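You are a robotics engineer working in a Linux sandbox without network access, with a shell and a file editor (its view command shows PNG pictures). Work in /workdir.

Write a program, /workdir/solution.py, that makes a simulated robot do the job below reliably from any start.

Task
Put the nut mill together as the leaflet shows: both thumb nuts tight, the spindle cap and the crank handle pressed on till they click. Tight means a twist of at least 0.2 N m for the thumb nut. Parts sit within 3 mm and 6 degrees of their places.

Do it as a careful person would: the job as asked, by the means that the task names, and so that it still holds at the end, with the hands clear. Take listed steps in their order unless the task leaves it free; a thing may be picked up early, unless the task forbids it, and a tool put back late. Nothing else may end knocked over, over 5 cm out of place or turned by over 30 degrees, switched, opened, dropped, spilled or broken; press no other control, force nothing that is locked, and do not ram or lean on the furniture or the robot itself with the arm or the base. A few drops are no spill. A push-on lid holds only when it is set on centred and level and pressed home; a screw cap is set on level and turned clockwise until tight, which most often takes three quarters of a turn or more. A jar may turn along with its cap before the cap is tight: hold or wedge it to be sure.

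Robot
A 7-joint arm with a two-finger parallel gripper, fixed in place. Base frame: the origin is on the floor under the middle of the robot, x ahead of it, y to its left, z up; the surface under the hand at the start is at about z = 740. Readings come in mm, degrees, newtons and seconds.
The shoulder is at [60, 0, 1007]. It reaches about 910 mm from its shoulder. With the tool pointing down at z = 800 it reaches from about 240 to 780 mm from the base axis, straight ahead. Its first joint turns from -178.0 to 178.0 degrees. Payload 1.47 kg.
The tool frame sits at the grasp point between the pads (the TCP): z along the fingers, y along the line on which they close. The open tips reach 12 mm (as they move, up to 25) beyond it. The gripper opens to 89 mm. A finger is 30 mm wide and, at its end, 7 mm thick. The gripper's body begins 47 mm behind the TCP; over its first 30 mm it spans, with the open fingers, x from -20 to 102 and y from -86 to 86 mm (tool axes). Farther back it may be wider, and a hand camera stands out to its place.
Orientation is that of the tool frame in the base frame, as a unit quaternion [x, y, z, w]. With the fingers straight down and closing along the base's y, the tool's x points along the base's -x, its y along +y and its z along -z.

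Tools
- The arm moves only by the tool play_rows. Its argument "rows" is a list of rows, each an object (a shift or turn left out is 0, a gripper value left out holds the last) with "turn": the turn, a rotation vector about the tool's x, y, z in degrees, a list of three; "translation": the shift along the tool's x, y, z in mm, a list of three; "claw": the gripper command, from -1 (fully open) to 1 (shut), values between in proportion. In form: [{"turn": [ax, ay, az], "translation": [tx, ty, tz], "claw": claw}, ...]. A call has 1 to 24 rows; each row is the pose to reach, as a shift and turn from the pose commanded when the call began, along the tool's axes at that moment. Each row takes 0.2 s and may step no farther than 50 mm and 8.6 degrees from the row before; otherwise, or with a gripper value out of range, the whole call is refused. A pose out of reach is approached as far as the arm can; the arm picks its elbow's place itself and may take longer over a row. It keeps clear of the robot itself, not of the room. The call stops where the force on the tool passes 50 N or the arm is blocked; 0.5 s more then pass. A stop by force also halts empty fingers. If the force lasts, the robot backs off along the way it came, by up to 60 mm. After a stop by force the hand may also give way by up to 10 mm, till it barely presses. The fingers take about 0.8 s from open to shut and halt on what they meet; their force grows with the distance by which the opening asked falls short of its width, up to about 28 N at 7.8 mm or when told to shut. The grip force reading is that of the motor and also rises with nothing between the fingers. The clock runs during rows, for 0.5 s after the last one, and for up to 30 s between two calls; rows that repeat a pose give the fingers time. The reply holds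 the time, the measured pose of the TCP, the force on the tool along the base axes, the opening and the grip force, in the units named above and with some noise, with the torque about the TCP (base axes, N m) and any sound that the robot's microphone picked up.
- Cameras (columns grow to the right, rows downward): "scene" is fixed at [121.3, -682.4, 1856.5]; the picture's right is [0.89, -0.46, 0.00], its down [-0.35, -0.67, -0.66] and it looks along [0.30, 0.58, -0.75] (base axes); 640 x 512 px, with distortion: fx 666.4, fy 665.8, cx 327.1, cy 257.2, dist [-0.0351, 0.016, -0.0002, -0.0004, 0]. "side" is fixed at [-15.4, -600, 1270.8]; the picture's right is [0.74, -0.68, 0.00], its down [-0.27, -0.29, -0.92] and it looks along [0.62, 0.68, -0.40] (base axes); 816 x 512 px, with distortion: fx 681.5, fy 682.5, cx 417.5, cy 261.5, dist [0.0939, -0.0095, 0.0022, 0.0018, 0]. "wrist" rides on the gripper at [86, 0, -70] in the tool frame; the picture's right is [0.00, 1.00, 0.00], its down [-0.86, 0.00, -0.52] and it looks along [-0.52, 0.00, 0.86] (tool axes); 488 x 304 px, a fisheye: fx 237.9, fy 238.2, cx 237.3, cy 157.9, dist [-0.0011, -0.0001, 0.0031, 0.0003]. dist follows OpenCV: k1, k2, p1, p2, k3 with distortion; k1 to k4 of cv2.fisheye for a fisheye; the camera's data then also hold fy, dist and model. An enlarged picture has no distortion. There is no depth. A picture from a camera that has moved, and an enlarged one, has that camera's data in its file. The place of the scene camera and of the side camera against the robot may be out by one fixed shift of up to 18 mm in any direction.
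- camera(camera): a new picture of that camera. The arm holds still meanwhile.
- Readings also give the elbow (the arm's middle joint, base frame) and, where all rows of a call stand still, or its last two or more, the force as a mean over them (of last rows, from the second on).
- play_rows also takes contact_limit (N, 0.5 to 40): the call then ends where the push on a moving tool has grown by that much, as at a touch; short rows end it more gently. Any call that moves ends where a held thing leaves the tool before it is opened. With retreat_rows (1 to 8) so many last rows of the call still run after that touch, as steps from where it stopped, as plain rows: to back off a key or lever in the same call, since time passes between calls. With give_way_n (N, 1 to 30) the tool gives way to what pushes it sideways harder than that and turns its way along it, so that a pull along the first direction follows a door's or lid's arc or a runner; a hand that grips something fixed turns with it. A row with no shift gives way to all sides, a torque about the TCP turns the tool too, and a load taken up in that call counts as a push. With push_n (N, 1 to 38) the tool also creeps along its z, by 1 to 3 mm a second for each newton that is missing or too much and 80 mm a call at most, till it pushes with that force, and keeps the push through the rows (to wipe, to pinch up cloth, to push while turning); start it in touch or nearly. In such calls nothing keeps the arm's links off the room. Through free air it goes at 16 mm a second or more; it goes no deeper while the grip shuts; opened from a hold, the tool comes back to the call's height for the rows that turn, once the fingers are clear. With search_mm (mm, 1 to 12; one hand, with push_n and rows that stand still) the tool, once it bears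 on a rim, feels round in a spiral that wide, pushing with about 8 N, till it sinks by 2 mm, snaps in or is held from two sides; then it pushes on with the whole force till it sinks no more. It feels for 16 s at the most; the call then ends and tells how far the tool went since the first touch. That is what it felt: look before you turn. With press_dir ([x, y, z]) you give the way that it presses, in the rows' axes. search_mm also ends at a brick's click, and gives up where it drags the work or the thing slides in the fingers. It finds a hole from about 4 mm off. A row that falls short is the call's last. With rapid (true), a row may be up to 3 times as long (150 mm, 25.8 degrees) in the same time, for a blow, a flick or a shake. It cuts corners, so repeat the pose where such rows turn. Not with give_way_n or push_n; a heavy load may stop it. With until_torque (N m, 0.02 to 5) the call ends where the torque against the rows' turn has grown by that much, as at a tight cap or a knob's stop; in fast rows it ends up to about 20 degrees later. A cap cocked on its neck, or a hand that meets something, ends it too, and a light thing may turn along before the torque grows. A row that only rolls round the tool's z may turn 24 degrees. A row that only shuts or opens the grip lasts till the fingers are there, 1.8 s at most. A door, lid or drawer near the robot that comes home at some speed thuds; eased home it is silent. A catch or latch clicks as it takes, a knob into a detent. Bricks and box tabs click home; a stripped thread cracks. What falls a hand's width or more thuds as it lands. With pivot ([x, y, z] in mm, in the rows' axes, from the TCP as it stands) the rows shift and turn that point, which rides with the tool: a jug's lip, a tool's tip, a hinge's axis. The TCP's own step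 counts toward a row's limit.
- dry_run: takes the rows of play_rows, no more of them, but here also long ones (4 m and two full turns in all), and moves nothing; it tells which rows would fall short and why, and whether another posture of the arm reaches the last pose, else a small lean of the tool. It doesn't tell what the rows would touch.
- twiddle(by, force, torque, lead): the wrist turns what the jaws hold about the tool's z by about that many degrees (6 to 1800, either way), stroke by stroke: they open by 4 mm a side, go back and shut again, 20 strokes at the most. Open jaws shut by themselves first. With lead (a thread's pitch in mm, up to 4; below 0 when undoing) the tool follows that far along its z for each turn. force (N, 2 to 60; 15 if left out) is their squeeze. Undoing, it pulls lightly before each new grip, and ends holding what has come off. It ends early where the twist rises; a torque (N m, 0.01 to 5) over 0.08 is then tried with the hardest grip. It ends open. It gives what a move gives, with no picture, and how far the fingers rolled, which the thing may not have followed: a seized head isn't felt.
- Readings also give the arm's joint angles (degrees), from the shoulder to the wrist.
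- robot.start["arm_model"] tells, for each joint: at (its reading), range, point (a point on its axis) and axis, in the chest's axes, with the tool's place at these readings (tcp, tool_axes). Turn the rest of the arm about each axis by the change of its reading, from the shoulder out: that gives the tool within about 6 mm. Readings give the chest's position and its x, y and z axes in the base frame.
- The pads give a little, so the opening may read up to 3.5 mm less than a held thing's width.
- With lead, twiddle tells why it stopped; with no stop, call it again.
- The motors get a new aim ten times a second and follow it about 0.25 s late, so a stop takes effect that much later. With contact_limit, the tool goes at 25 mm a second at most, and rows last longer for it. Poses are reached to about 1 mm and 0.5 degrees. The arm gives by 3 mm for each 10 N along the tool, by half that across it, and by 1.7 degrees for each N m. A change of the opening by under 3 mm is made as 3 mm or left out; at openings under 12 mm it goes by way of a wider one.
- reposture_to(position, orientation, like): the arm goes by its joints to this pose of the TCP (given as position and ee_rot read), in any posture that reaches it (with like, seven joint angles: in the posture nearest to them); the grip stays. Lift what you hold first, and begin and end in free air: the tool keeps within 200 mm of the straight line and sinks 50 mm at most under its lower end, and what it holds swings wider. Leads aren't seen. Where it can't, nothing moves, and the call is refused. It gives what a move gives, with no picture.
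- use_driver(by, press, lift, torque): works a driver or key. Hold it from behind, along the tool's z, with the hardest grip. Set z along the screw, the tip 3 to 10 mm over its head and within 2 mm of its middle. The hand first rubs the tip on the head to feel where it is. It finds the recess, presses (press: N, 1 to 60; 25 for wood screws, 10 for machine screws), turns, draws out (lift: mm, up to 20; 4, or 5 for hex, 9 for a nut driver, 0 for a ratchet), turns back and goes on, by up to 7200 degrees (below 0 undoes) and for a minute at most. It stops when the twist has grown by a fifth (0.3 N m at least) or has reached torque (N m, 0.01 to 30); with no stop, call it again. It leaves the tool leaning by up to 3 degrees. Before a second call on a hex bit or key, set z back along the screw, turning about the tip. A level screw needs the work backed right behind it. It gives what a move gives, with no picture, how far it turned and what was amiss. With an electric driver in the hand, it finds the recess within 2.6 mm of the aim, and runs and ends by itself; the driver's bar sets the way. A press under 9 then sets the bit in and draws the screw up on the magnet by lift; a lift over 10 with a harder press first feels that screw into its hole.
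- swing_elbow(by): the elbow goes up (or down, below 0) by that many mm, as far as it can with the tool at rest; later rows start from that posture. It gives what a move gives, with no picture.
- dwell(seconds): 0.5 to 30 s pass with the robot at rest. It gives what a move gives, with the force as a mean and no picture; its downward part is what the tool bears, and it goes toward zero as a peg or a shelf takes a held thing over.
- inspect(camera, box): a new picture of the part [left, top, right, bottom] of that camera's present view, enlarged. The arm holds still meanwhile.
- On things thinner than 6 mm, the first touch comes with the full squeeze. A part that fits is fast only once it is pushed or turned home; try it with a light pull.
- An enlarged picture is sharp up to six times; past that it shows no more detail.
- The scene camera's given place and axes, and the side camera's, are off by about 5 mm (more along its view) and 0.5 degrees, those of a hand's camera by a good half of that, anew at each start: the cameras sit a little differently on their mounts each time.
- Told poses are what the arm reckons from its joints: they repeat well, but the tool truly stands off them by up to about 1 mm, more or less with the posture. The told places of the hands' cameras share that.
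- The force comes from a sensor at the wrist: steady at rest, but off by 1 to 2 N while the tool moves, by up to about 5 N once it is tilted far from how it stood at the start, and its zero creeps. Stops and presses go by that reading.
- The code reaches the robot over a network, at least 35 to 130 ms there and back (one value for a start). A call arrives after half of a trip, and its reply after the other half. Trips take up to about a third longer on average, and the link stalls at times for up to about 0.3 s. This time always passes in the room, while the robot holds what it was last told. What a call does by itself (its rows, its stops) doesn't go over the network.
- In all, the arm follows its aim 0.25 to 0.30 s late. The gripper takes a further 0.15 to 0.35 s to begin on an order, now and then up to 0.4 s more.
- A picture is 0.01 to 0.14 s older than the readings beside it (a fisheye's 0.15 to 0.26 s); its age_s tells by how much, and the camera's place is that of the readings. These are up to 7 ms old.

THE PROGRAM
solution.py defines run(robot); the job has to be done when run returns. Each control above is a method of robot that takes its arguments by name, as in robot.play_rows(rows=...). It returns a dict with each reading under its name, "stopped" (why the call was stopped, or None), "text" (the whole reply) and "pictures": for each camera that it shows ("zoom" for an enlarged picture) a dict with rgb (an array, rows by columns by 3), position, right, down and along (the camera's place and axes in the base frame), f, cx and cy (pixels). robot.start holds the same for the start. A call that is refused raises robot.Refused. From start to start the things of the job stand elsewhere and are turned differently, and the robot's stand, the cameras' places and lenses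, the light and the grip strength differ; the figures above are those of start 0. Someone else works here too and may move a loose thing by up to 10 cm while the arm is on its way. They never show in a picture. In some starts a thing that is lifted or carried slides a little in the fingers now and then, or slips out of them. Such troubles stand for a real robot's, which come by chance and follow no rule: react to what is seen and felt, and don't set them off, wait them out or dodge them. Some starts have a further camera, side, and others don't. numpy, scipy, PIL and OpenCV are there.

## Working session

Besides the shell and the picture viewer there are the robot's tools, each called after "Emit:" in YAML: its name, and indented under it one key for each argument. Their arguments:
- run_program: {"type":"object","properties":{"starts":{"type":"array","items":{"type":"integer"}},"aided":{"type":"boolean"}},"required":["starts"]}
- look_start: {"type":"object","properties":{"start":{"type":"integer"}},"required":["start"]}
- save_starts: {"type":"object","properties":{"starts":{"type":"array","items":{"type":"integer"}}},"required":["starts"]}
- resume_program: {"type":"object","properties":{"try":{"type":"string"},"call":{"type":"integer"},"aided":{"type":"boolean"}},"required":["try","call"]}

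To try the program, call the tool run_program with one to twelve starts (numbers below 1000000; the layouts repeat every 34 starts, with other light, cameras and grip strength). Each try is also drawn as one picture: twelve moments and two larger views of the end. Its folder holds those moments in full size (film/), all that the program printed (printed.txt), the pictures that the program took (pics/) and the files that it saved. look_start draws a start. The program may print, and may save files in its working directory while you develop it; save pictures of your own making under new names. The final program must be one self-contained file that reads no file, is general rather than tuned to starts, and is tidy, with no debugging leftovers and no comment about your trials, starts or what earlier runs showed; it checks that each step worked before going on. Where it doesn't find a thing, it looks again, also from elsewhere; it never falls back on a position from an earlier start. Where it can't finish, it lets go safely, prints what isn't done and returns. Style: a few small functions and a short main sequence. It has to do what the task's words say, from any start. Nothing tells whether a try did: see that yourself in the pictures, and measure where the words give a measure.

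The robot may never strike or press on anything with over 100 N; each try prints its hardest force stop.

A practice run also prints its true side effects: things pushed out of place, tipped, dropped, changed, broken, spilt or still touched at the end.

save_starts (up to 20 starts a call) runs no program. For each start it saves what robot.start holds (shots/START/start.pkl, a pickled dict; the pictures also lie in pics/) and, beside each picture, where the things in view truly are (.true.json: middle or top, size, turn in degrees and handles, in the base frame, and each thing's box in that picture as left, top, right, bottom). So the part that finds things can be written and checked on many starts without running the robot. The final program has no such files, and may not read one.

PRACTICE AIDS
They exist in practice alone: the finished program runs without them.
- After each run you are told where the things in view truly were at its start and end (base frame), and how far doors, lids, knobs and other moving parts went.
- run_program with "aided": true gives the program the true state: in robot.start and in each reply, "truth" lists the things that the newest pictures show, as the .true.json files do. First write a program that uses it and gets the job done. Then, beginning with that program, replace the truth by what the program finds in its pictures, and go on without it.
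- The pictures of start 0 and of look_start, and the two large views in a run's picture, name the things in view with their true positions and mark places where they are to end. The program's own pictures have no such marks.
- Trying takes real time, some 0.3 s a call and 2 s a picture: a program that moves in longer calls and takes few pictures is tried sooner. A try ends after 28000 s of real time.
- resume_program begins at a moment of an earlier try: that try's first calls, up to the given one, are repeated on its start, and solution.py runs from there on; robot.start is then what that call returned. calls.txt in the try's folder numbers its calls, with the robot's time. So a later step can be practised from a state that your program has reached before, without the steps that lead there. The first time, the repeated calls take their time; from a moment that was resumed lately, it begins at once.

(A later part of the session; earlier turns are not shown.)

```bash
cd /workdir; cat src/a_geom.py src/b_shapes.py
```

```text
"""Puts the nut mill together, guided by edge models of its parts in the wrist camera."""
import collections
import contextlib
import functools
import itertools

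import cv2
import numpy as np
from scipy.spatial import ConvexHull
from scipy.spatial.transform import Rotation

TABLE = 740.0
UP = np.array([0.0, 0.0, 1.0])


# ---------------------------------------------------------------- poses (4 x 4; mm, degrees)

def frame(position=(0, 0, 0), turn=(0, 0, 0)):
    pose = np.eye(4)
    pose[:3, :3] = Rotation.from_rotvec(turn, degrees=True).as_matrix()
    pose[:3, 3] = position
    return pose


def flat(x=0.0, y=0.0, z=0.0, yaw=0.0):
    return frame((x, y, z), (0, 0, yaw))


def above(pose, height):
    return frame(height * UP) @ pose


def inv(pose):
    return np.linalg.inv(pose)


def apply(pose, points):
    return np.asarray(points, float) @ pose[:3, :3].T + pose[:3, 3]


def turn_of(pose):
    return Rotation.from_matrix(pose[:3, :3]).as_rotvec(degrees=True)


def yaw_of(pose):
    return np.degrees(np.arctan2(pose[1, 0], pose[0, 0]))


def tilt_of(pose):
    return np.degrees(np.arccos(np.clip(pose[2, 2], -1, 1)))


def bearing(point):
    return np.degrees(np.arctan2(point[1], point[0]))


def wrap(angle, period=360):
    return (angle + period / 2) % period - period / 2


def norm(vectors):
    return np.linalg.norm(vectors, axis=-1)


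def hand_pose(position, heading, lean=0.0):
    """Fingers down, camera side towards heading and raised by lean."""
    return flat(*position, heading) @ frame(turn=(0, -lean, 0)) @ frame(turn=(180, 0, 0))


# ---------------------------------------------------------------- shapes

class Shape:
    """Convex pieces that hide and obstruct, with the edges and outlines that a camera sees of them."""

    def __init__(self):
        self.hulls, self.cones = [], []
        self.edges = np.zeros((0, 6))
        self.skin = np.zeros((0, 3))
        self.tags = []  # dev

    def line(self, a, b):
        a, b = np.array(a, float), np.array(b, float)
        n = max(2, int(norm(b - a) / 2.5))
        points = a + np.outer((np.arange(n) + 0.5) / n, b - a)
        self.edges = np.r_[self.edges, np.c_[points, np.tile((b - a) / norm(b - a), (n, 1))]]
        self.tags += [('line', tuple(a.tolist()), tuple(b.tolist()))] * n  # dev
        return self

    def circle(self, radius, z, x=0.0, y=0.0):
        angle = np.linspace(0, 2 * np.pi, int(np.clip(4 * radius, 20, 80)), endpoint=False)
        c, s, o = np.cos(angle), np.sin(angle), 0 * angle
        self.edges = np.r_[self.edges, np.c_[x + radius * c, y + radius * s, z + o, -s, c, o]]
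        self.tags += [('circle', radius, z, x, y)] * len(c)  # dev
        return self

    def solid(self, corners):
        self.hulls.append(np.unique(ConvexHull(corners).equations.round(5), axis=0))
        return self

    def lump(self, corners):
        """A convex piece whose edges are not looked for."""
        for a, b in itertools.combinations(np.array(corners, float), 2):
            self.skin = np.r_[self.skin, np.linspace(a, b, int(norm(b - a) / 25) + 2)]
        return self.solid(corners)

    def box(self, xs, ys, zs, drawn=True):
        corners = np.array(list(itertools.product(xs, ys, zs)), float)
        for a, b in itertools.combinations(corners, 2):
            if np.count_nonzero(a != b) == 1:
                self.skin = np.r_[self.skin, np.linspace(a, b, int(norm(b - a) / 5) + 2)]
                if drawn:
                    self.line(a, b)
        return self.solid(corners)

    def lathe(self, profile, x=0.0, y=0.0):
        """A convex body of revolution from (radius, z) pairs."""
        angle = np.linspace(0, 2 * np.pi, 16, endpoint=False)

        def ring(r, z):
            return np.c_[x + r * np.cos(angle), y + r * np.sin(angle), z + 0 * angle]

        for low, high in zip(profile, profile[1:]):
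            if high[1] - low[1] > 3:
                self.cones.append((x, y, *low, *high))
            for r, z in np.linspace(low, high, int((high[1] - low[1]) / 6) + 2):
                self.skin = np.r_[self.skin, ring(r, z)[::1 if r > 7 else 4]]
        return self.solid(np.concatenate([ring(*p) for p in profile]))

    def turned(self, profile, x=0.0, y=0.0):
        for radius, z in profile:
            self.circle(radius, z, x, y)
        return self.lathe(profile, x, y)

    def tube(self, radius, height, bore, chamfer=0.8):
        self.circle(bore, height - chamfer).circle(bore + chamfer, height)
        return self.turned([(radius, 0.5), (radius, height - chamfer), (radius - chamfer, height)])

    def add(self, other, pose):
        """Joins an upright shape on."""
        self.hulls += [planes @ inv(pose) for planes in other.hulls]
        self.edges = np.r_[self.edges, np.c_[apply(pose, other.edges[:, :3]), other.edges[:, 3:] @ pose[:3, :3].T]]
        self.skin = np.r_[self.skin, apply(pose, other.skin)]
        self.tags += other.tags  # dev
        for x, y, r0, z0, r1, z1 in other.cones:
            x, y, rise = apply(pose, (x, y, 0))
            self.cones.append((x, y, r0, z0 + rise, r1, z1 + rise))
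        return self

    @property
    def top(self):
        return self.skin[:, 2].max()

    def outline(self, eye):
        """Edge points with tangents, including the flanks of round pieces as seen from eye."""
        rows = [self.edges]
        self.cone_tags = []  # dev
        for x, y, r0, z0, r1, z1 in self.cones:
            slope = (r1 - r0) / (z1 - z0)
            cosine = (r0 + slope * (eye[2] - z0)) / (np.hypot(eye[0] - x, eye[1] - y) + 1e-9)
            for side in (-1, 1) if abs(cosine) < 0.9 else ():
                angle = np.arctan2(eye[1] - y, eye[0] - x) + side * np.arccos(cosine)
                along = np.array([slope * np.cos(angle), slope * np.sin(angle), 1])
                foot = np.array([x + r0 * np.cos(angle), y + r0 * np.sin(angle), z0])
                n = int(np.clip((z1 - z0) / 1.5, 3, 30))
                points = foot + np.outer((np.arange(n) + 0.5) / n * (z1 - z0), along)
                rows.append(np.c_[points, np.tile(along / norm(along), (n, 1))])
                self.cone_tags += [('cone', x, y, r0, z0, r1, z1)] * n  # dev
        return np.concatenate(rows)

    def hides(self, points, eye, margin):
        """Which points lie behind the shape, grown by margin, as seen from eye."""
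        hidden = np.zeros(len(points), bool)
        for planes in self.hulls:
            start = points @ planes[:, :3].T + planes[:, 3] - margin
            rate = (eye - points) @ planes[:, :3].T + 1e-9
            cross = -start / rate
            enter = np.where(rate < 0, cross, 0).max(1).clip(0)
            hidden |= enter < np.where(rate > 0, cross, 1).min(1).clip(None, 1)
        return hidden

    def distance(self, points):
        return np.min([(points @ h[:, :3].T + h[:, 3]).max(1) for h in self.hulls], 0)


def tip_reach(opening):
    """How far the finger tips stand beyond the TCP."""
    return np.sqrt(55 ** 2 - (opening / 2 - 9.5) ** 2) - 29.5


@functools.lru_cache(None)
def gripper_shape(opening, with_camera=True):
    shape, tip, pad = Shape(), tip_reach(opening), opening / 2
    knuckle = (53 + 0.73 * pad, tip - 66 - 0.3 * pad)
    for side in (-1, 1):
        for half, outline in (
                (16, [(pad, tip), (pad + 7.5, tip), (pad + 7.5, tip - 40), (pad, tip - 40)]),
                (9, [(pad + 7, tip - 8), (pad + 14, tip - 8), (pad + 14, tip - 40), (pad + 7, tip - 40)]),
                (16, [(pad + 2, tip - 39), (pad + 17, tip - 39), (pad + 17, tip - 50), (min(12, pad + 2), -50), (38, -50)]),
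                (9, [(pad + 17, tip - 42), (pad + 34, tip - 60), knuckle, (knuckle[0], knuckle[1] - 12), (45, -98), (38, -50)])):
            shape.lump([(x, side * y, z) for x in (-half, half) for y, z in outline])
    shape.lump([(x * half, y, z) for half, z in ((22, -47), (38, -140), (38, -230)) for x in (-1, 1) for y in (-51, 51)])
    if with_camera:
        shape.box((-57, -30), (-17, 17), (-121, -79), False).box((74, 111), (-15, 15), (-104, -64), False)
        shape.lump([(x, y, z) for x, z in ((35, -130), (35, -112), (85, -85), (85, -100)) for y in (-6, 6)])
    return shape


def leaflet_shape():
    shape, slope = Shape(), np.array([0, 0.5, 0.866])
    for up in (4, 12.5, 100, 188):
        shape.line(up * slope - (201, 0, 0), up * slope + (201, 0, 0))
    for x in (-210.5, -201, -120.8, -40.3, 40.3, 120.8, 201, 210.5):
        shape.line(12 * slope + (x, 0, 0), 188 * slope + (x, 0, 0))
    shape.skin = np.array([up * slope + (x, 0, 0) for x in (-211, 211) for up in range(0, 311, 10)])
    return shape.solid(np.r_[shape.skin, [(-211, 155, 0), (211, 155, 0)]])


STUD, STUD_TOP, WALL_TOP, FLOOR = 50.0, 170.0, 64.0, 10.0


def base_shape():
    shape = Shape().box((-66, 66), (-66, 66), (0, FLOOR)).box((-42, 42), (46.6, 57.3), (FLOOR, WALL_TOP))
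    for side in (-1, 1):
        shape.box((side * 42, side * 58), (-52, 57.3), (FLOOR, WALL_TOP))
        shape.turned([(3.9, WALL_TOP), (3.9, STUD_TOP - 1.4), (2.9, STUD_TOP)], side * STUD)
    return shape


def cup_shape():
    shape = Shape().box((-40, 40), (-46, 46), (0, 48)).box((-9, 9), (-68, -46), (16, 32), False)
    corners = [(-36, -42, 48), (36, -42, 48), (36, 42, 48), (-36, 42, 48)]
    for a, b in zip(corners, corners[1:] + corners[:1]):
        shape.line(a, b)
    return shape


def deck_shape():
    shape = Shape().box((-58, 58), (-52, 52), (0, 6)).circle(4.8, 6, -STUD).circle(4.8, 6, STUD)
    return shape.circle(22.4, 20.2).circle(23.3, 21).turned([(27, 6), (27, 20.2), (26.2, 21)])


def bridge_shape():
    return Shape().box((-64, 64), (-14, 14), (0, 8)).circle(5.6, 8).circle(4.8, 8, -STUD).circle(4.8, 8, STUD)


PIN, IN_STAND = 64.0, 7.0


def crank_shape():
    shape = Shape().tube(10.5, 15, 5.4).box((10, 76), (-6.5, 6.5), (0, 7))
    return shape.turned([(3.9, 7), (3.9, 32), (2.9, 33)], PIN)


def spindle_shape():
    shape = Shape().lathe([(4, 0), (4, 6)]).turned([(14.5, 6), (14.5, 10), (8, 34)])
    return shape.turned([(5, 34), (5, 130.5), (3.5, 132)])


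def stand_shape():
    return Shape().turned([(22, 0), (22, 13)])


def tip_shape(radius, face, chamfer):
    return Shape().circle(radius, -chamfer).circle(face, 0).lathe([(radius, -20), (radius, -chamfer), (face, 0)])


SHAPES = {
    "base": base_shape(), "cup": cup_shape(), "deck": deck_shape(), "bridge": bridge_shape(),
    "leaflet": leaflet_shape(), "crank": crank_shape(), "spindle": spindle_shape(),
    "stand": stand_shape(), "spindle in stand": spindle_shape().add(stand_shape(), flat(z=-IN_STAND)),
    "knob": Shape().lathe([(3.5, 0), (3.5, 11)]).turned([(3.5, 11), (8, 15), (8, 21.5)]),
    "stud tip": tip_shape(3.9, 2.9, 1.4), "spindle tip": tip_shape(5, 3.5, 1.5), "pin tip": tip_shape(3.9, 2.9, 1.1),
    "burr ring": Shape().tube(22, 28, 16, 1.2),
    "auger": Shape().circle(5.5, 31.2).circle(6.3, 32).turned([(9.4, 1), (9.5, 32)]),
    "hopper": Shape().circle(34.8, 52).circle(23, 0).turned([(26, 0), (26, 17)]).turned([(26, 17), (38, 37.5), (38, 52)]),
    "sleeve": Shape().tube(9.4, 74, 4.5),
    "nut": Shape().tube(13.4, 14, 4.3),
    "collar": Shape().tube(12, 12, 5.4),
    "red ring": Shape().tube(18, 11, 5.4),
    "cap": Shape().circle(11, 8.7).circle(5.2, 0.6).turned([(11, 0.6), (11, 13.5)]).lathe([(11, 13.5), (4, 18)]),
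    "handle": Shape().turned([(12.3, 0.5), (12.3, 26.1)]).circle(13.8, 32.5).circle(11.9, 39.7)
                     .lathe([(12, 27), (13.8, 32.5), (11.9, 39.7)]).lathe([(11.9, 39.7), (4, 43)]),
}
SYMMETRY = {"base": 360, "cup": 360, "crank": 360, "leaflet": 360, "deck": 180, "bridge": 180}


def on_side(height, slope=0.0):
    return frame((0, 0, TABLE + height), (0, 90 - slope, 0))


LYING = {
    "burr ring": [on_side(22)], "spindle": [on_side(15.25, -4.5)], "auger": [on_side(9.5)], "sleeve": [on_side(9.4)],
    "hopper": [on_side(24.7, 18), on_side(52, -90)], "nut": [on_side(13.4)], "collar": [on_side(12)],
    "red ring": [on_side(18)], "crank": [on_side(10.5) @ flat(yaw=yaw) for yaw in (-87, 87)],
    "cap": [on_side(11)], "handle": [on_side(12.3, 2.7)],
}
```

```bash
cd /workdir; cat src/f_plan.py
```

```text
# ---------------------------------------------------------------- choosing grips

# A hold: the part's width there, how far up the part the finger tips end, its place on it, the step between headings.
Hold = collections.namedtuple("Hold", "width low x y turn", defaults=(0, 0, 15))
HOLDS = {
    "cup": [Hold(4, 36.5, 0, -44, 180), Hold(4, 30, 0, 44, 180)], "deck": [Hold(54, 8)], "burr ring": [Hold(44, 17)],
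    "spindle": [Hold(10, 104)], "auger": [Hold(20, 17)], "sleeve": [Hold(19, 52)], "hopper": [Hold(76, 40)],
    "bridge": [Hold(28, 1.5, 0, 0, 180)], "nut": [Hold(27, 2)], "collar": [Hold(24, 2)],
    "red ring": [Hold(36, 1.5)], "crank": [Hold(21, 2, turn=180), Hold(13, 1.5, 32, 0, 180), Hold(21, 8)],
    "cap": [Hold(22, 2)], "handle": [Hold(27, 12)],
}
DRAG_HOLDS = {"bridge": [Hold(28, 1.5, x, 0, 180) for x in (-48, 48, -56, 56)]}
Grip = collections.namedtuple("Grip", "cost width tool goal")
LEANS = (0, 8, 15, 22, 30, 38)
SHOULDER = np.array([60.0, 0.0, 1007.0])


def top_grips(holds, leans=LEANS, base=np.eye(4)):
    """Yields a handicap, a width and tool poses on the part. A leaning finger holds it near its lower corner."""
    for (rank, hold), lean in itertools.product(enumerate(holds), leans):
        inset = min(9, 25 * np.sin(np.radians(lean)))
        place = hold.x, hold.y, hold.low + (15 - inset) * np.sin(np.radians(lean))
        yield 3 * rank ** 0.5 + lean / 4, hold.width, [
            base @ hand_pose(place, heading, lean) @ frame((inset, 0, -tip_reach(hold.width)))
            for heading in range(0, 360, hold.turn)]


def across(width, *heights):
    return [(width, frame((0, 0, z))) for z in heights]


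def endwise(length, x=0):
    return [(length, frame((x, 0, length / 2), (90, 0, 0)))]


# Where a fallen part can be pinched: its width there, and a frame whose y is the line on which the fingers close.
PINCHES = {
    "burr ring": across(44, 15) + endwise(28), "spindle": across(10, 62, 80, 104), "auger": across(20, 17) + endwise(32),
    "sleeve": across(19, 45, 62, 25) + endwise(74), "hopper": across(76, 44) + across(52, 9),
    "nut": across(27, 8) + endwise(14), "collar": across(24, 7) + endwise(12), "red ring": across(36, 6) + endwise(11),
    "crank": endwise(7, 32) + [(8, frame((PIN, 0, 21), (0, 0, 90)))] + endwise(15),
    "cap": across(22, 7.5) + endwise(18), "handle": across(27, 20) + endwise(43),
}


def side_grips(part, rest):
    """Like top_grips, for a fallen part that is to be put into the rest pose. It may be let go a little above that."""
    poses = part.pose, rest
    for (rank, (width, pinch)), pitch, flip in itertools.product(enumerate(PINCHES[part.kind]), range(5, 360, 10), (0, 180)):
        turned, options = pinch @ frame(turn=(0, pitch, 0)) @ flat(yaw=flip), []
        if all(tilt_of(pose @ turned) > 121 and abs((pose @ turned)[2, 1]) < 0.1 for pose in poses):
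            for depth, aside in itertools.product((10, 7, 4.5, 2.5), np.linspace(-10, 10, 9)):
                tool = turned @ frame((aside, 0, depth - tip_reach(width)))
                now, then = (apply(pose @ tool, [(x, 0, tip_reach(width)) for x in (-15, 15)])[:, 2].min() - TABLE for pose in poses)
                if now > 1.2 and then > -8:
                    options.append((rank - depth / 3 + aside ** 2 / 40 + max(0, 1 - then) / 3 + 3.4, tool))
        for handicap, tool in sorted(options, key=lambda option: option[0]):
            if straddles(part.shape, tool, width, poses):
                yield handicap + (180 - tilt_of(part.pose @ tool)) / 20, width, [tool]
                break


def straddles(shape, tool, width, poses):
    """Whether the open fingers can come down over the shape in those poses, and shut without meeting it elsewhere."""
    local = apply(inv(tool), shape.skin)
    passing = np.concatenate([local - rise * (pose @ tool)[2, :3] for pose in poses for rise in (0, 12, 25, 45)])
    return gripper_shape(width + 2).distance(local).min() > 0 and gripper_shape(open_for(width)).distance(passing).min() > 2


def open_for(width):
    return int(np.clip(width + 12, 20, 89))


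def wrist_of(tool):
    flange = tool[:3, 3] - 247 * tool[:3, 2]
    outward = np.r_[flange[:2] - SHOULDER[:2], 0]
    outward -= tool[:3, 2] * (outward @ tool[:3, 2])
    return flange - 76 * outward / norm(outward)


def stretch(tool):
    """By how many mm the pose lies beyond the arm's easy reach."""
    return norm(wrist_of(tool) - SHOULDER) - 640


def forearm(tool):
    wrist = wrist_of(tool)
    elbow = (wrist + SHOULDER) / 2 + UP * np.sqrt(max(322 ** 2 - norm(wrist - SHOULDER) ** 2 / 4, 0))
    return np.linspace(wrist, elbow, 8)


def raised(tool, rise):
    """The pose lifted, and drawn in where the arm does not reach so high."""
    lifted = above(tool, rise)
    while stretch(lifted) > 0:
        lifted = frame(apply(flat(yaw=bearing(tool[:3, 3])), (-2, 0, 0))) @ lifted
    return lifted


class Room:
    """The known things, and for each cell how far it is outside the work area and whether it is cluttered."""

    def __init__(self, things, outside, clutter):
        self.things, self.outside, self.clutter = things, outside, clutter
        self.skin = np.concatenate([thing.skin for thing in things])

    def clearance(self, tool, opening):
        """The least room between the arm and the obstacles on its way down to the pose."""
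        hand, near = gripper_shape(opening), self.skin[norm(self.skin[:, :2] - tool[:2, 3]) < 260]
        room = min(30, norm(self.skin[:, None] - forearm(tool)).min() - 55)
        for pose in (raised(tool, rise) for rise in (0, 12, 25, 45, 70, 100, 140)):
            local = apply(inv(pose), near)
            room = hand.distance(local[(abs(local - (25, 0, 0)) < (115, 125, 260)).all(1) & (local[:, 2] < 55)]).min(initial=room)
            for sheet in (thing for thing in self.things if thing.kind == "leaflet"):
                room = min(room, sheet.shape.distance(apply(inv(sheet.pose) @ pose, hand.skin)).min() - 4)
            if room < 1:
                break
        return room

    def cost(self, tool, opening):
        """How awkward it is to bring the tool there; infinite where it cannot go."""
        roll, lean = polar(tool)[3:]
        body = gripper_shape(opening).skin
        body = apply(tool, body[body[:, 2] < -45])
        cluttered = abs(lean) > 32 and at_cells(self.clutter, body)[body[:, 2] < TABLE + 70].any()
        if (stretch(tool) > 0 or norm(wrist_of(tool)[:2]) < 185 or abs(roll) > 162 - abs(lean) / 4 or tilt_of(tool) < 119
                or body[:, 2].min() < TABLE + 8 or cluttered):
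            return np.inf
        room = self.clearance(tool, opening)
        return np.inf if room < 1 else abs(roll) / 180 + 20 / room + max(0, stretch(tool) + 15) / 10 + max(0, -lean) / 20

    def free(self):
        """For every other cell, how far it is from the nearest thing or the edge of the work area."""
        free = 18 - self.outside[::2, ::2]
        for thing, height in itertools.product(self.things, (3, 45)):
            points = plane(height, CELLS[::2, ::2]).reshape(-1, 3)
            free = np.minimum(free, thing.shape.distance(apply(inv(thing.pose), points)).reshape(free.shape))
        return free.astype(np.float32)

    def places(self, kind, rest):
        """Free poses for a part in the rest pose: the roomiest for each way it may be turned, then the next best."""
        cells, rounds = CELLS[::2, ::2], [[] for _ in range(8)]
        for yaw in range(0, 360, 30):
            part = Thing(kind, flat(yaw=yaw) @ rest)
            outline = ((part.skin - part.middle)[:, :2] / (2 * CELL) + 20).round().astype(np.int32)
            free = cv2.erode(self.free, cv2.fillConvexPoly(np.zeros((41, 41), np.uint8), cv2.convexHull(outline), 1))
            worth = np.minimum(free, 40) + free / 50 - 0.2 * np.maximum(abs(norm(cells) - 550) - 120, 0)
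            for places in rounds:
                spot = np.unravel_index(np.where(free > 6, worth, -np.inf).argmax(), free.shape)
                if free[spot] > 6:
                    places.append(flat(*cells[spot] - part.middle[:2]) @ part.pose)
                free[norm(cells - cells[spot]) < 60] = 0
        return rounds


def plan_grip(part, goals, room, grips=None):
    """The best grip that suits both where the part is and one of the goal poses, or None."""
    best = Grip(40, None, None, None)
    for handicap, width, tools in grips or (side_grips(part, flat(z=TABLE)) if part.lying else top_grips(HOLDS[part.kind])):
        if handicap + 1 > best.cost:
            continue
        costs = [handicap + room.cost(part.pose @ tool, open_for(width)) for tool in tools]
        for k in np.argsort(costs)[:None if part.oriented else 1]:
            for goal in goals if costs[k] + 0.6 < best.cost else ():
                cost = costs[k] + room.cost(goal @ tools[k], open_for(width))
                if cost < best.cost:
                    best = Grip(cost, width, tools[k], goal)
    return best if best.width else None


def turns_of(kind, pose):
    """The poses in which an upright part sits the same."""
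    return [pose @ flat(yaw=yaw) for yaw in range(0, 360, SYMMETRY.get(kind, 15))]


def plan_move(part, rest, room, good):
    """A grip that puts the part into the rest pose at a free place that is good, or None."""
    holds = []
    for handicap, width, tools in side_grips(part, rest) if part.lying else top_grips(HOLDS[part.kind]):
        spins = [np.eye(4)] if part.oriented else turns_of(part.kind, np.eye(4))
        for tool in tools if part.oriented else tools[:1]:
            costs = [handicap + room.cost(part.pose @ spin @ tool, open_for(width)) for spin in spins]
            if min(costs) < 40:
                holds.append((min(costs), width, tool, spins[np.argmin(costs)]))
    holds = sorted(holds, key=lambda hold: hold[0])[:8]
    for places in room.places(part.kind, rest) if holds else ():
        grips = [min((Grip(cost + room.cost(place @ tool, open_for(width)), width, spin @ tool, place @ inv(spin))
                      for cost, width, tool, spin in holds), key=lambda grip: grip.cost) for place in places]
        for grip, place in sorted(zip(grips, places), key=lambda option: option[0].cost):
            if grip.cost < 40 and good(Thing(part.kind, place)):
                return grip
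    return None


def plan_righting(part, seats, room):
    """The next grip on the part's way from its head to its side, its foot and its seat; or None."""
    if tilt_of(part.pose) > 135:
        return plan_move(part, on_side(part.shape.skin[:, 0].max()), room, bool)
    if part.kind == "spindle":
        return plan_grip(part, seats, room)
    return plan_move(part, flat(z=TABLE), room, lambda moved: plan_grip(moved, seats, room, top_grips(HOLDS[part.kind], (0,))))


def plan_drag(part, seats, room):
    """A grip, too weak to lift the part, that slides it a short way to where it can be held well; or None."""
    for distance, heading in itertools.product((30, 45, 60, 80, 100) * (part.kind in DRAG_HOLDS), range(0, 360, 30)):
        shift = apply(flat(yaw=heading), (distance, 0, 0))
        moved = Thing(part.kind, frame(shift) @ part.pose)
        passing = [Thing(t.kind, frame(-k * shift) @ t.pose, t.shape) for t in room.things for k in np.linspace(0, 1, 6)]
        if (at_cells(room.outside, moved.skin).max() < 18
                and min(t.shape.distance(apply(inv(t.pose), part.skin)).min() for t in passing) > 4
                and plan_grip(moved, seats, room, top_grips(HOLDS[part.kind], LEANS[:2]))):
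            if grip := plan_grip(part, [part.pose], Room(passing, room.outside, room.clutter), top_grips(DRAG_HOLDS[part.kind])):
                return grip._replace(goal=moved.pose)
    return None
```

```bash
cd /workdir; cat src/g_bench.py src/h_work.py src/z_main.py
```

```text
# ---------------------------------------------------------------- keeping track of the table

SEEN = 0.38


def spots(azimuths, radii):
    return [(azimuth, radius) for k, azimuth in enumerate(azimuths) for radius in radii[::(-1) ** k]]


SWEEPS = [spots((39, 13, -13, -39), (350, 515, 700, 890)), spots((-52, -26, 0, 26, 52), (400, 600, 800))]


def sweep(hand, places):
    """Takes two pictures of the table at each azimuth and radius."""
    hand.rise(310)
    views, z = [], hand.aim[2, 3] if hand.load else TABLE + 310
    for azimuth, radius in places:
        reach, lean = (np.interp(radius, (350, 515, 700, 890), v) for v in ((380, 480, 600, 720), (0, 10, 20, 30)))
        hand.swing(raised(hand_pose(apply(flat(yaw=azimuth), (reach, 0, z)), azimuth, lean), 0))
        views += [hand.picture(box) for box in ((60, 0, 245, 185), (230, 0, 415, 185))]
    return Survey(views)


def views_around(hand, base):
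    azimuth, views = bearing(base.place), []
    hand.swing(hand_pose(base.place + 310 * UP, azimuth))
    hand.untwist(hand.aim)
    for roll, height in ((-135, 230), (-45, 300), (45, 230), (135, 300)):
        hand.swing(hand_pose(apply(flat(*base.place, azimuth + roll), (30, 0, height)), azimuth + roll))
        views.append(hand.look(base, 25))
    return views


def close_up(hand, thing):
    """Takes enlarged pictures of a thing on the table from two sides."""
    azimuth, radius, views = bearing(thing.middle), norm(thing.middle[:2]), []
    for side in (-7, 7):
        place = apply(flat(yaw=azimuth + side), (np.clip(radius - 50, 330, 650), 0, TABLE + 285))
        hand.swing(raised(hand_pose(place, azimuth - 3 * side, np.interp(radius, (380, 850), (0, 30))), 0))
        views.append(hand.look(thing, 15))
    return Survey(views)


def first_look(hand):
    """Finds the base and calibrates the camera on it; returns the base and the survey of the table."""
    told = hand.mount.copy()
    hand.rise(360)
    hand.untwist(hand_pose(apply(flat(yaw=39), (380, 0, TABLE + 360)), 39))
    for places in SWEEPS * 2:
        survey = sweep(hand, places)
        base = survey.choose(survey.standing("base", base_shape()), [])
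        if base and calibrate(base, views_around(hand, base), survey) > 0.55:
            return base, Survey(survey.views)
        hand.mount[:] = told
    raise Mishap("the base cannot be found")


class Bench:
    """What is known of the table: the mill as far as it is built, and the things around it."""

    def __init__(self, hand):
        self.hand = hand
        self.mill, survey = first_look(hand)
        self.things, missing = [self.mill] + survey.leaflet(), []
        for kind in list(COLOURS)[1:]:
            for _ in range(2 if kind in ("nut", "sleeve") else 1):
                thing = survey.choose(survey.standing(kind), self.things)
                (self.things if thing else missing).append(thing or Thing(kind, np.eye(4)))
        parts = [t for t in self.things if t.kind != "leaflet"]
        refine(parts, survey.views, self.things, reaches=(1.5, 1, 0.7, 0.5), calibrate=True)
        log("mount", hand.mount[:3, 3], turn_of(hand.mount))  # dev
        area = ConvexHull(np.concatenate([t.skin[:, :2] for t in parts])).equations
        self.outside = (CELLS @ area[:, :2].T + area[:, 2]).max(-1)
        self.clutter = np.zeros(self.outside.shape)
        self.stand = Thing("stand", np.eye(4))
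        for thing in missing:
            self.search(thing, SWEEPS[::-1])
            self.things.append(thing)
        spindle = self.part("spindle")
        spindle.shape, self.stand.pose = SHAPES["spindle"], above(spindle.pose, -IN_STAND)
        self.things.append(self.stand)
        self.clutter[(cv2.dilate(unexplained(survey.views, self.things), np.ones((9, 9))) > 0.2) & (self.outside > 5)] = 1

    def part(self, kind):
        return next(t for t in self.things if t.kind == kind)

    def others(self, thing):
        return [t for t in self.things if t is not thing]

    def room(self, part):
        return Room(self.others(part), self.outside, self.clutter)

    def search(self, thing, sweeps=None):
        """Looks for a thing that has moved or fallen over: near its last place, then all over the table."""
        hand, kind = self.hand, thing.kind
        azimuth, radius = bearing(thing.place), norm(thing.place[:2])
        known = [t for t in self.others(thing) if t is not hand.load and (t.kind, kind) != ("stand", "spindle")]
        barred = (self.clutter > 0) | (self.outside > 250)
        for places in sweeps or [spots((azimuth - 8, azimuth + 8), (radius - 60, radius + 60))] + SWEEPS:
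            survey = sweep(hand, places)
            candidates = list(survey.standing(kind, thing.shape if thing is self.mill else None, barred=barred))
            candidates += survey.lying(kind, known + [self.stand], barred) if kind in LYING else []
            found = survey.choose(candidates, known)
            if found and kind in LYING:
                found = close_up(hand, found).choose(candidates, known, blur=0.5)
            FINDS.append((len(SHOTS), kind, [(t.kind, t.pose.copy()) for t in known], STEP[0], [t.pose for t in candidates], found and found.pose))  # dev
            if found:
                thing.pose = found.pose
                if kind == "spindle" and not thing.lying:
                    self.stand.pose = above(thing.pose, -IN_STAND)
                return
        raise Mishap(f"the {kind} cannot be found")

    def measure(self, thing, view, shifts, slack, others, blur=0.7, pivot=np.eye(4)):
        """How well the view shows the thing within the shifts of its pose, and in which pose it does."""
        trial = Thing(thing.kind, thing.pose, thing.shape)
        snap(trial, [view], shifts, others, blur, pivot)
        met = refine([trial], [view], others, slack, (2, 1.5, 1, 0.7, 0.5, 0.4, 0.4), pivot=pivot)
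        score = snap(trial, [view], np.eye(4)[None], others, 0.35 if "tip" in thing.kind else 0.7)
        log("   see", thing.kind, float(score), float(met), "d", (trial.place - thing.place) @ view.tool[:3, :3], "turn", turn_of(inv(thing.pose) @ trial.pose), versus(self.hand, trial))  # dev
        shot(view, [trial], others, thing.kind)  # dev
        note(self, trial, thing.pose, score, others)  # dev
        return score, trial.pose

    def sight(self, thing, reach, others=None):
        """Measures a resting thing that is at most reach mm off; false if its place is in view and it is not there."""
        shifts = shift_grid(reach, reach / 8, np.arange(-3, 3.1) if thing.oriented else [0])
        view, others = self.hand.look(thing, reach + 6), others or self.others(thing)
        score, pose = self.measure(thing, view, shifts, ON_TABLE, others, max(reach / 7, 0.6), thing.level)
        if score > SEEN:
            thing.pose = pose
        return score > SEEN or len(view.edges(thing, others)) < 25 or not view.inside(view.pixels(thing.middle))

    def sight_load(self):
        """Measures how the load sits in the fingers; it may have slid down in them."""
        hand, load = self.hand, self.hand.load
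        view, slack = hand.look(load, 16), (0.07, 1, 3, 0.3, 0.2, 1)
        firm, slid = (self.measure(load, view, np.array([flat(z=z) for z in drops]), slack, [self.mill], pivot=hand.pads)
                      for drops in (np.r_[-1.5:2:0.5], np.r_[-13:-1.5:0.5, 2:6:0.5]))
        score, pose = slid if slid[0] > firm[0] + 0.03 else firm
        if score > 0.3:
            load.pose, hand.held = pose, inv(hand.pose) @ pose

    def sight_on_mill(self, part, seat, span):
        """Looks for the part on its seat and up to span mm above; returns its height there, or None."""
        trial = Thing(part.kind, self.mill.pose @ seat)
        view, slack = self.hand.look(trial, 10 + span / 2), (0.1, 0.1, 1, 0.1, 0.1, 2)
        near = shift_grid(2 if part.kind == "cup" else 0.5, 0.5, range(-5, 6) if part.kind == "crank" else [0])
        seated = self.measure(trial, view, near, slack, [self.mill])
        high = self.measure(trial, view, np.array([flat(z=z) for z in np.arange(4, span, 0.5)]), slack, [self.mill])
        score, pose = high if high[0] > seated[0] + 0.05 else seated
        log("SEAT", part.kind, float(seated[0]), float(high[0]), (inv(trial.pose) @ pose)[:3, 3], round(yaw_of(inv(trial.pose) @ pose), 1), versus(self.hand, trial, True))  # dev
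        if score < SEEN:
            return None
        part.pose = pose
        return pose[2, 3] - trial.place[2]

    def hover(self, seat, roll):
        place = apply(self.mill.pose, (*seat[:2, 3], self.mill.shape.top + 70))
        self.hand.rise(place[2] - TABLE)
        self.hand.swing(raised(hand_pose(place, bearing(place) + roll), 0), 89)

    def locate(self, part, seat, span):
        """Finds the part on the mill, from up to three sides, or else on the table; returns its height over the seat."""
        if self.over_mill(part):
            for roll in (None, -100, 100):
                if roll:
                    self.hover(seat, roll)
                height = self.sight_on_mill(part, seat, span if roll else 20)
                if height is not None:
                    return height
        self.search(part)
        return np.inf

    def over_mill(self, part):
        return self.mill.shape.distance(apply(inv(self.mill.pose), [(*part.place[:2], TABLE + 5)]))[0] < 20

    def crank_turn(self, seat):
        """By how many degrees the crank has turned out of its place."""
        crank, turns = Thing("crank", self.mill.pose @ seat), np.array([flat(yaw=yaw) for yaw in range(-180, 180)])
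        for roll in (0, 100, -100):
            self.hover(flat(), roll)
            score, pose = self.measure(crank, self.hand.look(self.mill, 20), turns, (0.5, 0.5, 0.3, 0.1, 0.1, 5), [], pivot=inv(DROOP))
            log("CRANK", float(score), yaw_of(inv(crank.pose) @ pose), versus(self.hand, crank, True))  # dev
            if score > 0.3:
                return yaw_of(inv(crank.pose) @ pose)
        raise Mishap("the crank is not seen")

    def relax_arm(self):
        if self.hand.twisted():
            log("UNTWIST", self.hand.joints)  # dev
            self.hand.swing(hand_pose(self.mill.place + 360 * UP, bearing(self.mill.place)))
            self.hand.untwist(self.hand.aim)

    def join(self, part, seat):
        self.things.remove(part)
        self.mill.shape.add(part.shape, seat)


# ---------------------------------------------------------------- handling parts

CRUISE = 285.0
DROOP = frame((0, 0, 0.6), (0, 3.6, 0))


def at_height(tool, height):
    return raised(tool, TABLE + height - tool[2, 3])


def take(bench, part, grip):
    """Comes down on the part, measuring it on the way, and grips it."""
    hand = bench.hand
    hand.swing(at_height(part.pose @ grip.tool, CRUISE), open_for(grip.width))
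    clear = part.skin[:, 2].max() - apply(part.pose @ grip.tool, (0, 0, tip_reach(grip.width)))[2]
    require(bench.sight(part, 8), f"the {part.kind} is not at its place")
    hand.line(raised(part.pose @ grip.tool, clear + 25))
    require(bench.sight(part, 4), f"the {part.kind} has moved")
    hand.line(raised(part.pose @ grip.tool, clear + 10))
    require(not hand.meets(part.pose @ grip.tool, 4, 6), f"something is in the way of the {part.kind}")
    require(bench.sight(part, 3), f"the {part.kind} has moved")
    hand.grasp(part, grip)


def carry_over(bench, pose):
    """Carries the load over that pose, higher than the mill."""
    hand = bench.hand
    body = np.r_[apply(hand.held, hand.load.shape.skin), gripper_shape(round(hand.opening)).skin]
    height = bench.mill.shape.top + 40 - min((body @ tool[2, :3]).min() for tool in (hand.aim, hand.bring(pose)))
    hand.rise(height)
    hand.swing(at_height(hand.bring(pose), height))
    bench.sight_load()


def set_down(bench, place):
    hand = bench.hand
    carry_over(bench, place)
    hand.line(raised(hand.bring(place), 30))
    bench.sight_load()
    if not hand.meets(hand.bring(above(place, 12)), 4, 5):
        hand.meets(hand.bring(above(place, -1.5)), 1, 4)
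    part = hand.load
    hand.release()
    part.pose = place


def make_room(bench, part, seats):
    """Moves a part that no grip can take straight to its seat."""
    hand, room = bench.hand, bench.room(part)
    grip = plan_righting(part, seats, room)
    if not grip and part.lying:
        grip = plan_move(part, part.pose, room, lambda moved: plan_righting(moved, seats, room))
    if grip:
        log("regrip", part.kind, float(grip.cost), polar(part.pose @ grip.tool), polar(grip.goal @ grip.tool))  # dev
        take(bench, part, grip)
        set_down(bench, grip.goal)
    elif grip := plan_drag(part, seats, room):
        log("drag", part.kind, float(grip.cost), polar(part.pose @ grip.tool), polar(grip.goal @ grip.tool))  # dev
        take(bench, part, grip)
        hand.feel(above(hand.bring(grip.goal), 1), 3, 6)
        hand.release()
    require(grip, f"the {part.kind} cannot be gripped where it is")
    hand.rise(CRUISE)
    if part.lying:
        bench.search(part)


def height_over(seat, thing):
    return apply(inv(seat), thing.place)[2]


def line_up(bench, step, seat):
    """Holds the part over its seat and measures both; returns the pose that the part is to take."""
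    hand, mill = bench.hand, bench.mill
    hand.line(hand.bring(mill.pose @ seat @ flat(z=step.entry + (36 if step.guide else 22))))
    require(bench.sight(mill, 3), "the mill has moved")
    goal = mill.pose @ seat
    tip = step.guide and Thing(step.guide, goal @ flat(z=step.entry))
    if tip and bench.sight(tip, 2 if step.guide == "stud tip" else 3, [hand.load]):
        goal[:3, 3] = apply(tip.pose, (0, 0, -step.entry))
    bench.sight_load()
    return goal


def lower(hand, step, goal):
    """Lowers the part until it is stopped or at its seat; tells whether it has gone in."""
    end = step.short or -1.5
    hand.line(hand.bring(goal @ flat(z=step.entry + 12)))
    for height, pace, limit in ((step.entry - 6, 1.2, 4), (end + 7, 4, 8), (end, 1, 6)):
        tool = hand.bring(goal @ flat(z=max(height, end)))
        if tool[2, 3] < hand.pose[2, 3] - 1 and hand.meets(tool, pace, limit):
            break
    log("   lowered to", float(height_over(goal, hand.load)))  # dev
    return height_over(goal, hand.load) < step.short + step.play


def insert(bench, step, seat):
    """Carries the part to the mill and into its seat. Where it meets a rim, aims again a little aside."""
    hand, mill = bench.hand, bench.mill
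    carry_over(bench, mill.pose @ seat)
    if not bench.sight(mill, 8):
        bench.search(mill)
        carry_over(bench, mill.pose @ seat)
    for aside in ((0, 0, 0), (0, 0, 0), (0.9, 0, 0), (-0.9, 0, 0), (0, 0.9, 0), (0, -0.9, 0)):
        goal = frame(hand.aim[:3, :3] @ aside) @ line_up(bench, step, seat)
        if lower(hand, step, goal):
            return
        hand.feel(frame((step.entry + 10 - height_over(goal, hand.load)) * goal[:3, 2]) @ hand.aim, 4, 20)
    raise Mishap(f"the {step.kind} does not go in")


def slide_back(bench):
    bench.hand.line(above(bench.hand.aim, 2))
    bench.hand.feel(frame(5 * bench.mill.pose[:3, 1]) @ bench.hand.aim, 1, 3)


def tighten(bench):
    for _ in range(5):
        if stopped := bench.hand.twiddle(by=1800, force=15, torque=0.3, lead=1.25):
            break
    require("twist" in str(stopped), "the nut does not get tight")


def press(bench):
    hand = bench.hand
    free = hand.force
    for _ in range(12):
        if not hand.clicked and norm(hand.force - free) < 30:
            hand.feel(frame(-3 * hand.load.pose[:3, 2]) @ hand.aim, 1, 20)
    log("   pressed", (inv(bench.mill.pose) @ hand.load.pose)[:3, 3], hand.clicked, hand.force)  # dev
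    hand.line(hand.pose)
    require(hand.clicked, f"the {hand.load.kind} does not click")


def press_and_align(bench):
    """Presses the handle on, and by it turns the crank into line with the bridge."""
    hand, mill = bench.hand, bench.mill
    press(bench)
    off = bearing(apply(inv(mill.pose), hand.load.place))
    log("   crank off", float(off))  # dev
    if abs(off) > 2:
        turns = np.linspace(0, -off, int(abs(off) / 3) + 2)
        hand.travel([mill.pose @ flat(yaw=turn) @ inv(mill.pose) @ hand.aim for turn in turns])


# ---------------------------------------------------------------- the job

# A step: the part's seat on the base; how high over it the part meets the mill; the tip that it goes over; how high
# the hand has to let go; how much higher the part may stop and still be in; and what is done with it then.
Step = collections.namedtuple("Step", "kind seat entry guide short play finish", defaults=(None, 0, 2.5, None))
STEPS = [
    Step("cup", flat(z=12), 54, finish=slide_back),
    Step("deck", flat(z=66), 104),
    Step("burr ring", flat(z=72), 15),
    Step("spindle", flat(z=68), 32),
    Step("auger", flat(z=102), 98, "spindle tip", short=11),
    Step("sleeve", flat(-STUD, 0, 72), 98, "stud tip"),
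    Step("sleeve", flat(STUD, 0, 72), 98, "stud tip"),
    Step("hopper", flat(z=87), 113, short=11),
    Step("bridge", flat(z=146), 54),
    Step("nut", flat(-STUD, 0, 154), 16, "stud tip", play=12, finish=tighten),
    Step("nut", flat(STUD, 0, 154), 16, "stud tip", play=12, finish=tighten),
    Step("collar", flat(z=154), 46, "spindle tip"),
    Step("red ring", flat(z=166), 34, "spindle tip"),
    Step("crank", flat(z=177), 23, "spindle tip"),
    Step("cap", flat(z=194), 6, "spindle tip", play=5, finish=press),
    Step("handle", flat(z=177) @ DROOP @ flat(PIN, 0, 7), 26, "pin tip", play=12, finish=press_and_align),
]


def resting(step):
    """Where the part lies once it is let go: the crank hangs a little on the spindle."""
    return step.seat @ DROOP if step.kind == "crank" else step.seat


def mount(bench, step, part):
    """Takes the part from where it is to its seat, fastens it and lets go."""
    hand, mill = bench.hand, bench.mill
    seat = flat(y=-5) @ step.seat if step.kind == "cup" else step.seat
    if step.kind == "handle":
        seat = flat(yaw=bench.crank_turn(flat(z=177) @ DROOP)) @ seat
    for _ in range(5):
        bench.relax_arm()
        seats = turns_of(step.kind, mill.pose @ seat @ flat(z=step.short))
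        grips = top_grips(HOLDS["nut"], (0,)) if step.kind == "nut" else None
        if grip := (step.kind == "spindle" or not part.lying) and plan_grip(part, seats, bench.room(part), grips):
            break
        make_room(bench, part, seats)
    require(grip, f"the {step.kind} cannot be gripped where it is")
    log("plan", step.kind, float(grip.cost), polar(part.pose @ grip.tool), polar(grip.goal @ grip.tool))  # dev
    seat = inv(mill.pose) @ grip.goal @ flat(z=-step.short)
    take(bench, part, grip)
    if not (bench.over_mill(part) and height_over(mill.pose @ seat, part) < step.play):
        insert(bench, step, seat)
    if step.finish:
        step.finish(bench)
    hand.release()
    hand.line(above(hand.aim, 25), 8)


def back_off(bench):
    """Puts down what the hand holds and takes the hand out of the way."""
    hand = bench.hand
    with contextlib.suppress(Mishap):
        if hand.load and norm(hand.load.place - hand.taken_from[:3, 3]) > 5:
            set_down(bench, hand.taken_from)
    hand.release()
    hand.rise(CRUISE)


def fit(bench, step):
    """Fits one part and sees that it sits. After a mishap, finds the part again and starts over."""
    part = bench.part(step.kind)
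    for _ in range(8):
        try:
            mount(bench, step, part)
            fastened = True
        except Mishap as mishap:
            log("MISHAP", mishap, bool(bench.hand.load), "hand at", (inv(bench.mill.pose) @ bench.hand.pose)[:3, 3], versus(bench.hand, part, True))  # dev
            print(f"{mishap}; looking again")
            back_off(bench)
            fastened = not step.finish
        height = bench.locate(part, resting(step), step.entry + 6)
        if fastened and height < 2.5:
            bench.hand.rise(CRUISE)
            return bench.join(part, step.seat)
    raise Mishap(f"the {step.kind} could not be fitted")


def run(robot):
    hand, bench, todo = Hand(robot), None, list(STEPS)
    try:
        bench = Bench(hand)
        while todo:
            fit(bench, todo[0])
            todo.pop(0)
        print("The mill is put together.")
    except Mishap as mishap:
        print(f"Stopping: {mishap}. Not fitted: {', '.join(step.kind for step in todo)}.")
        with contextlib.suppress(Mishap):
            back_off(bench) if bench else hand.rise(CRUISE)
```

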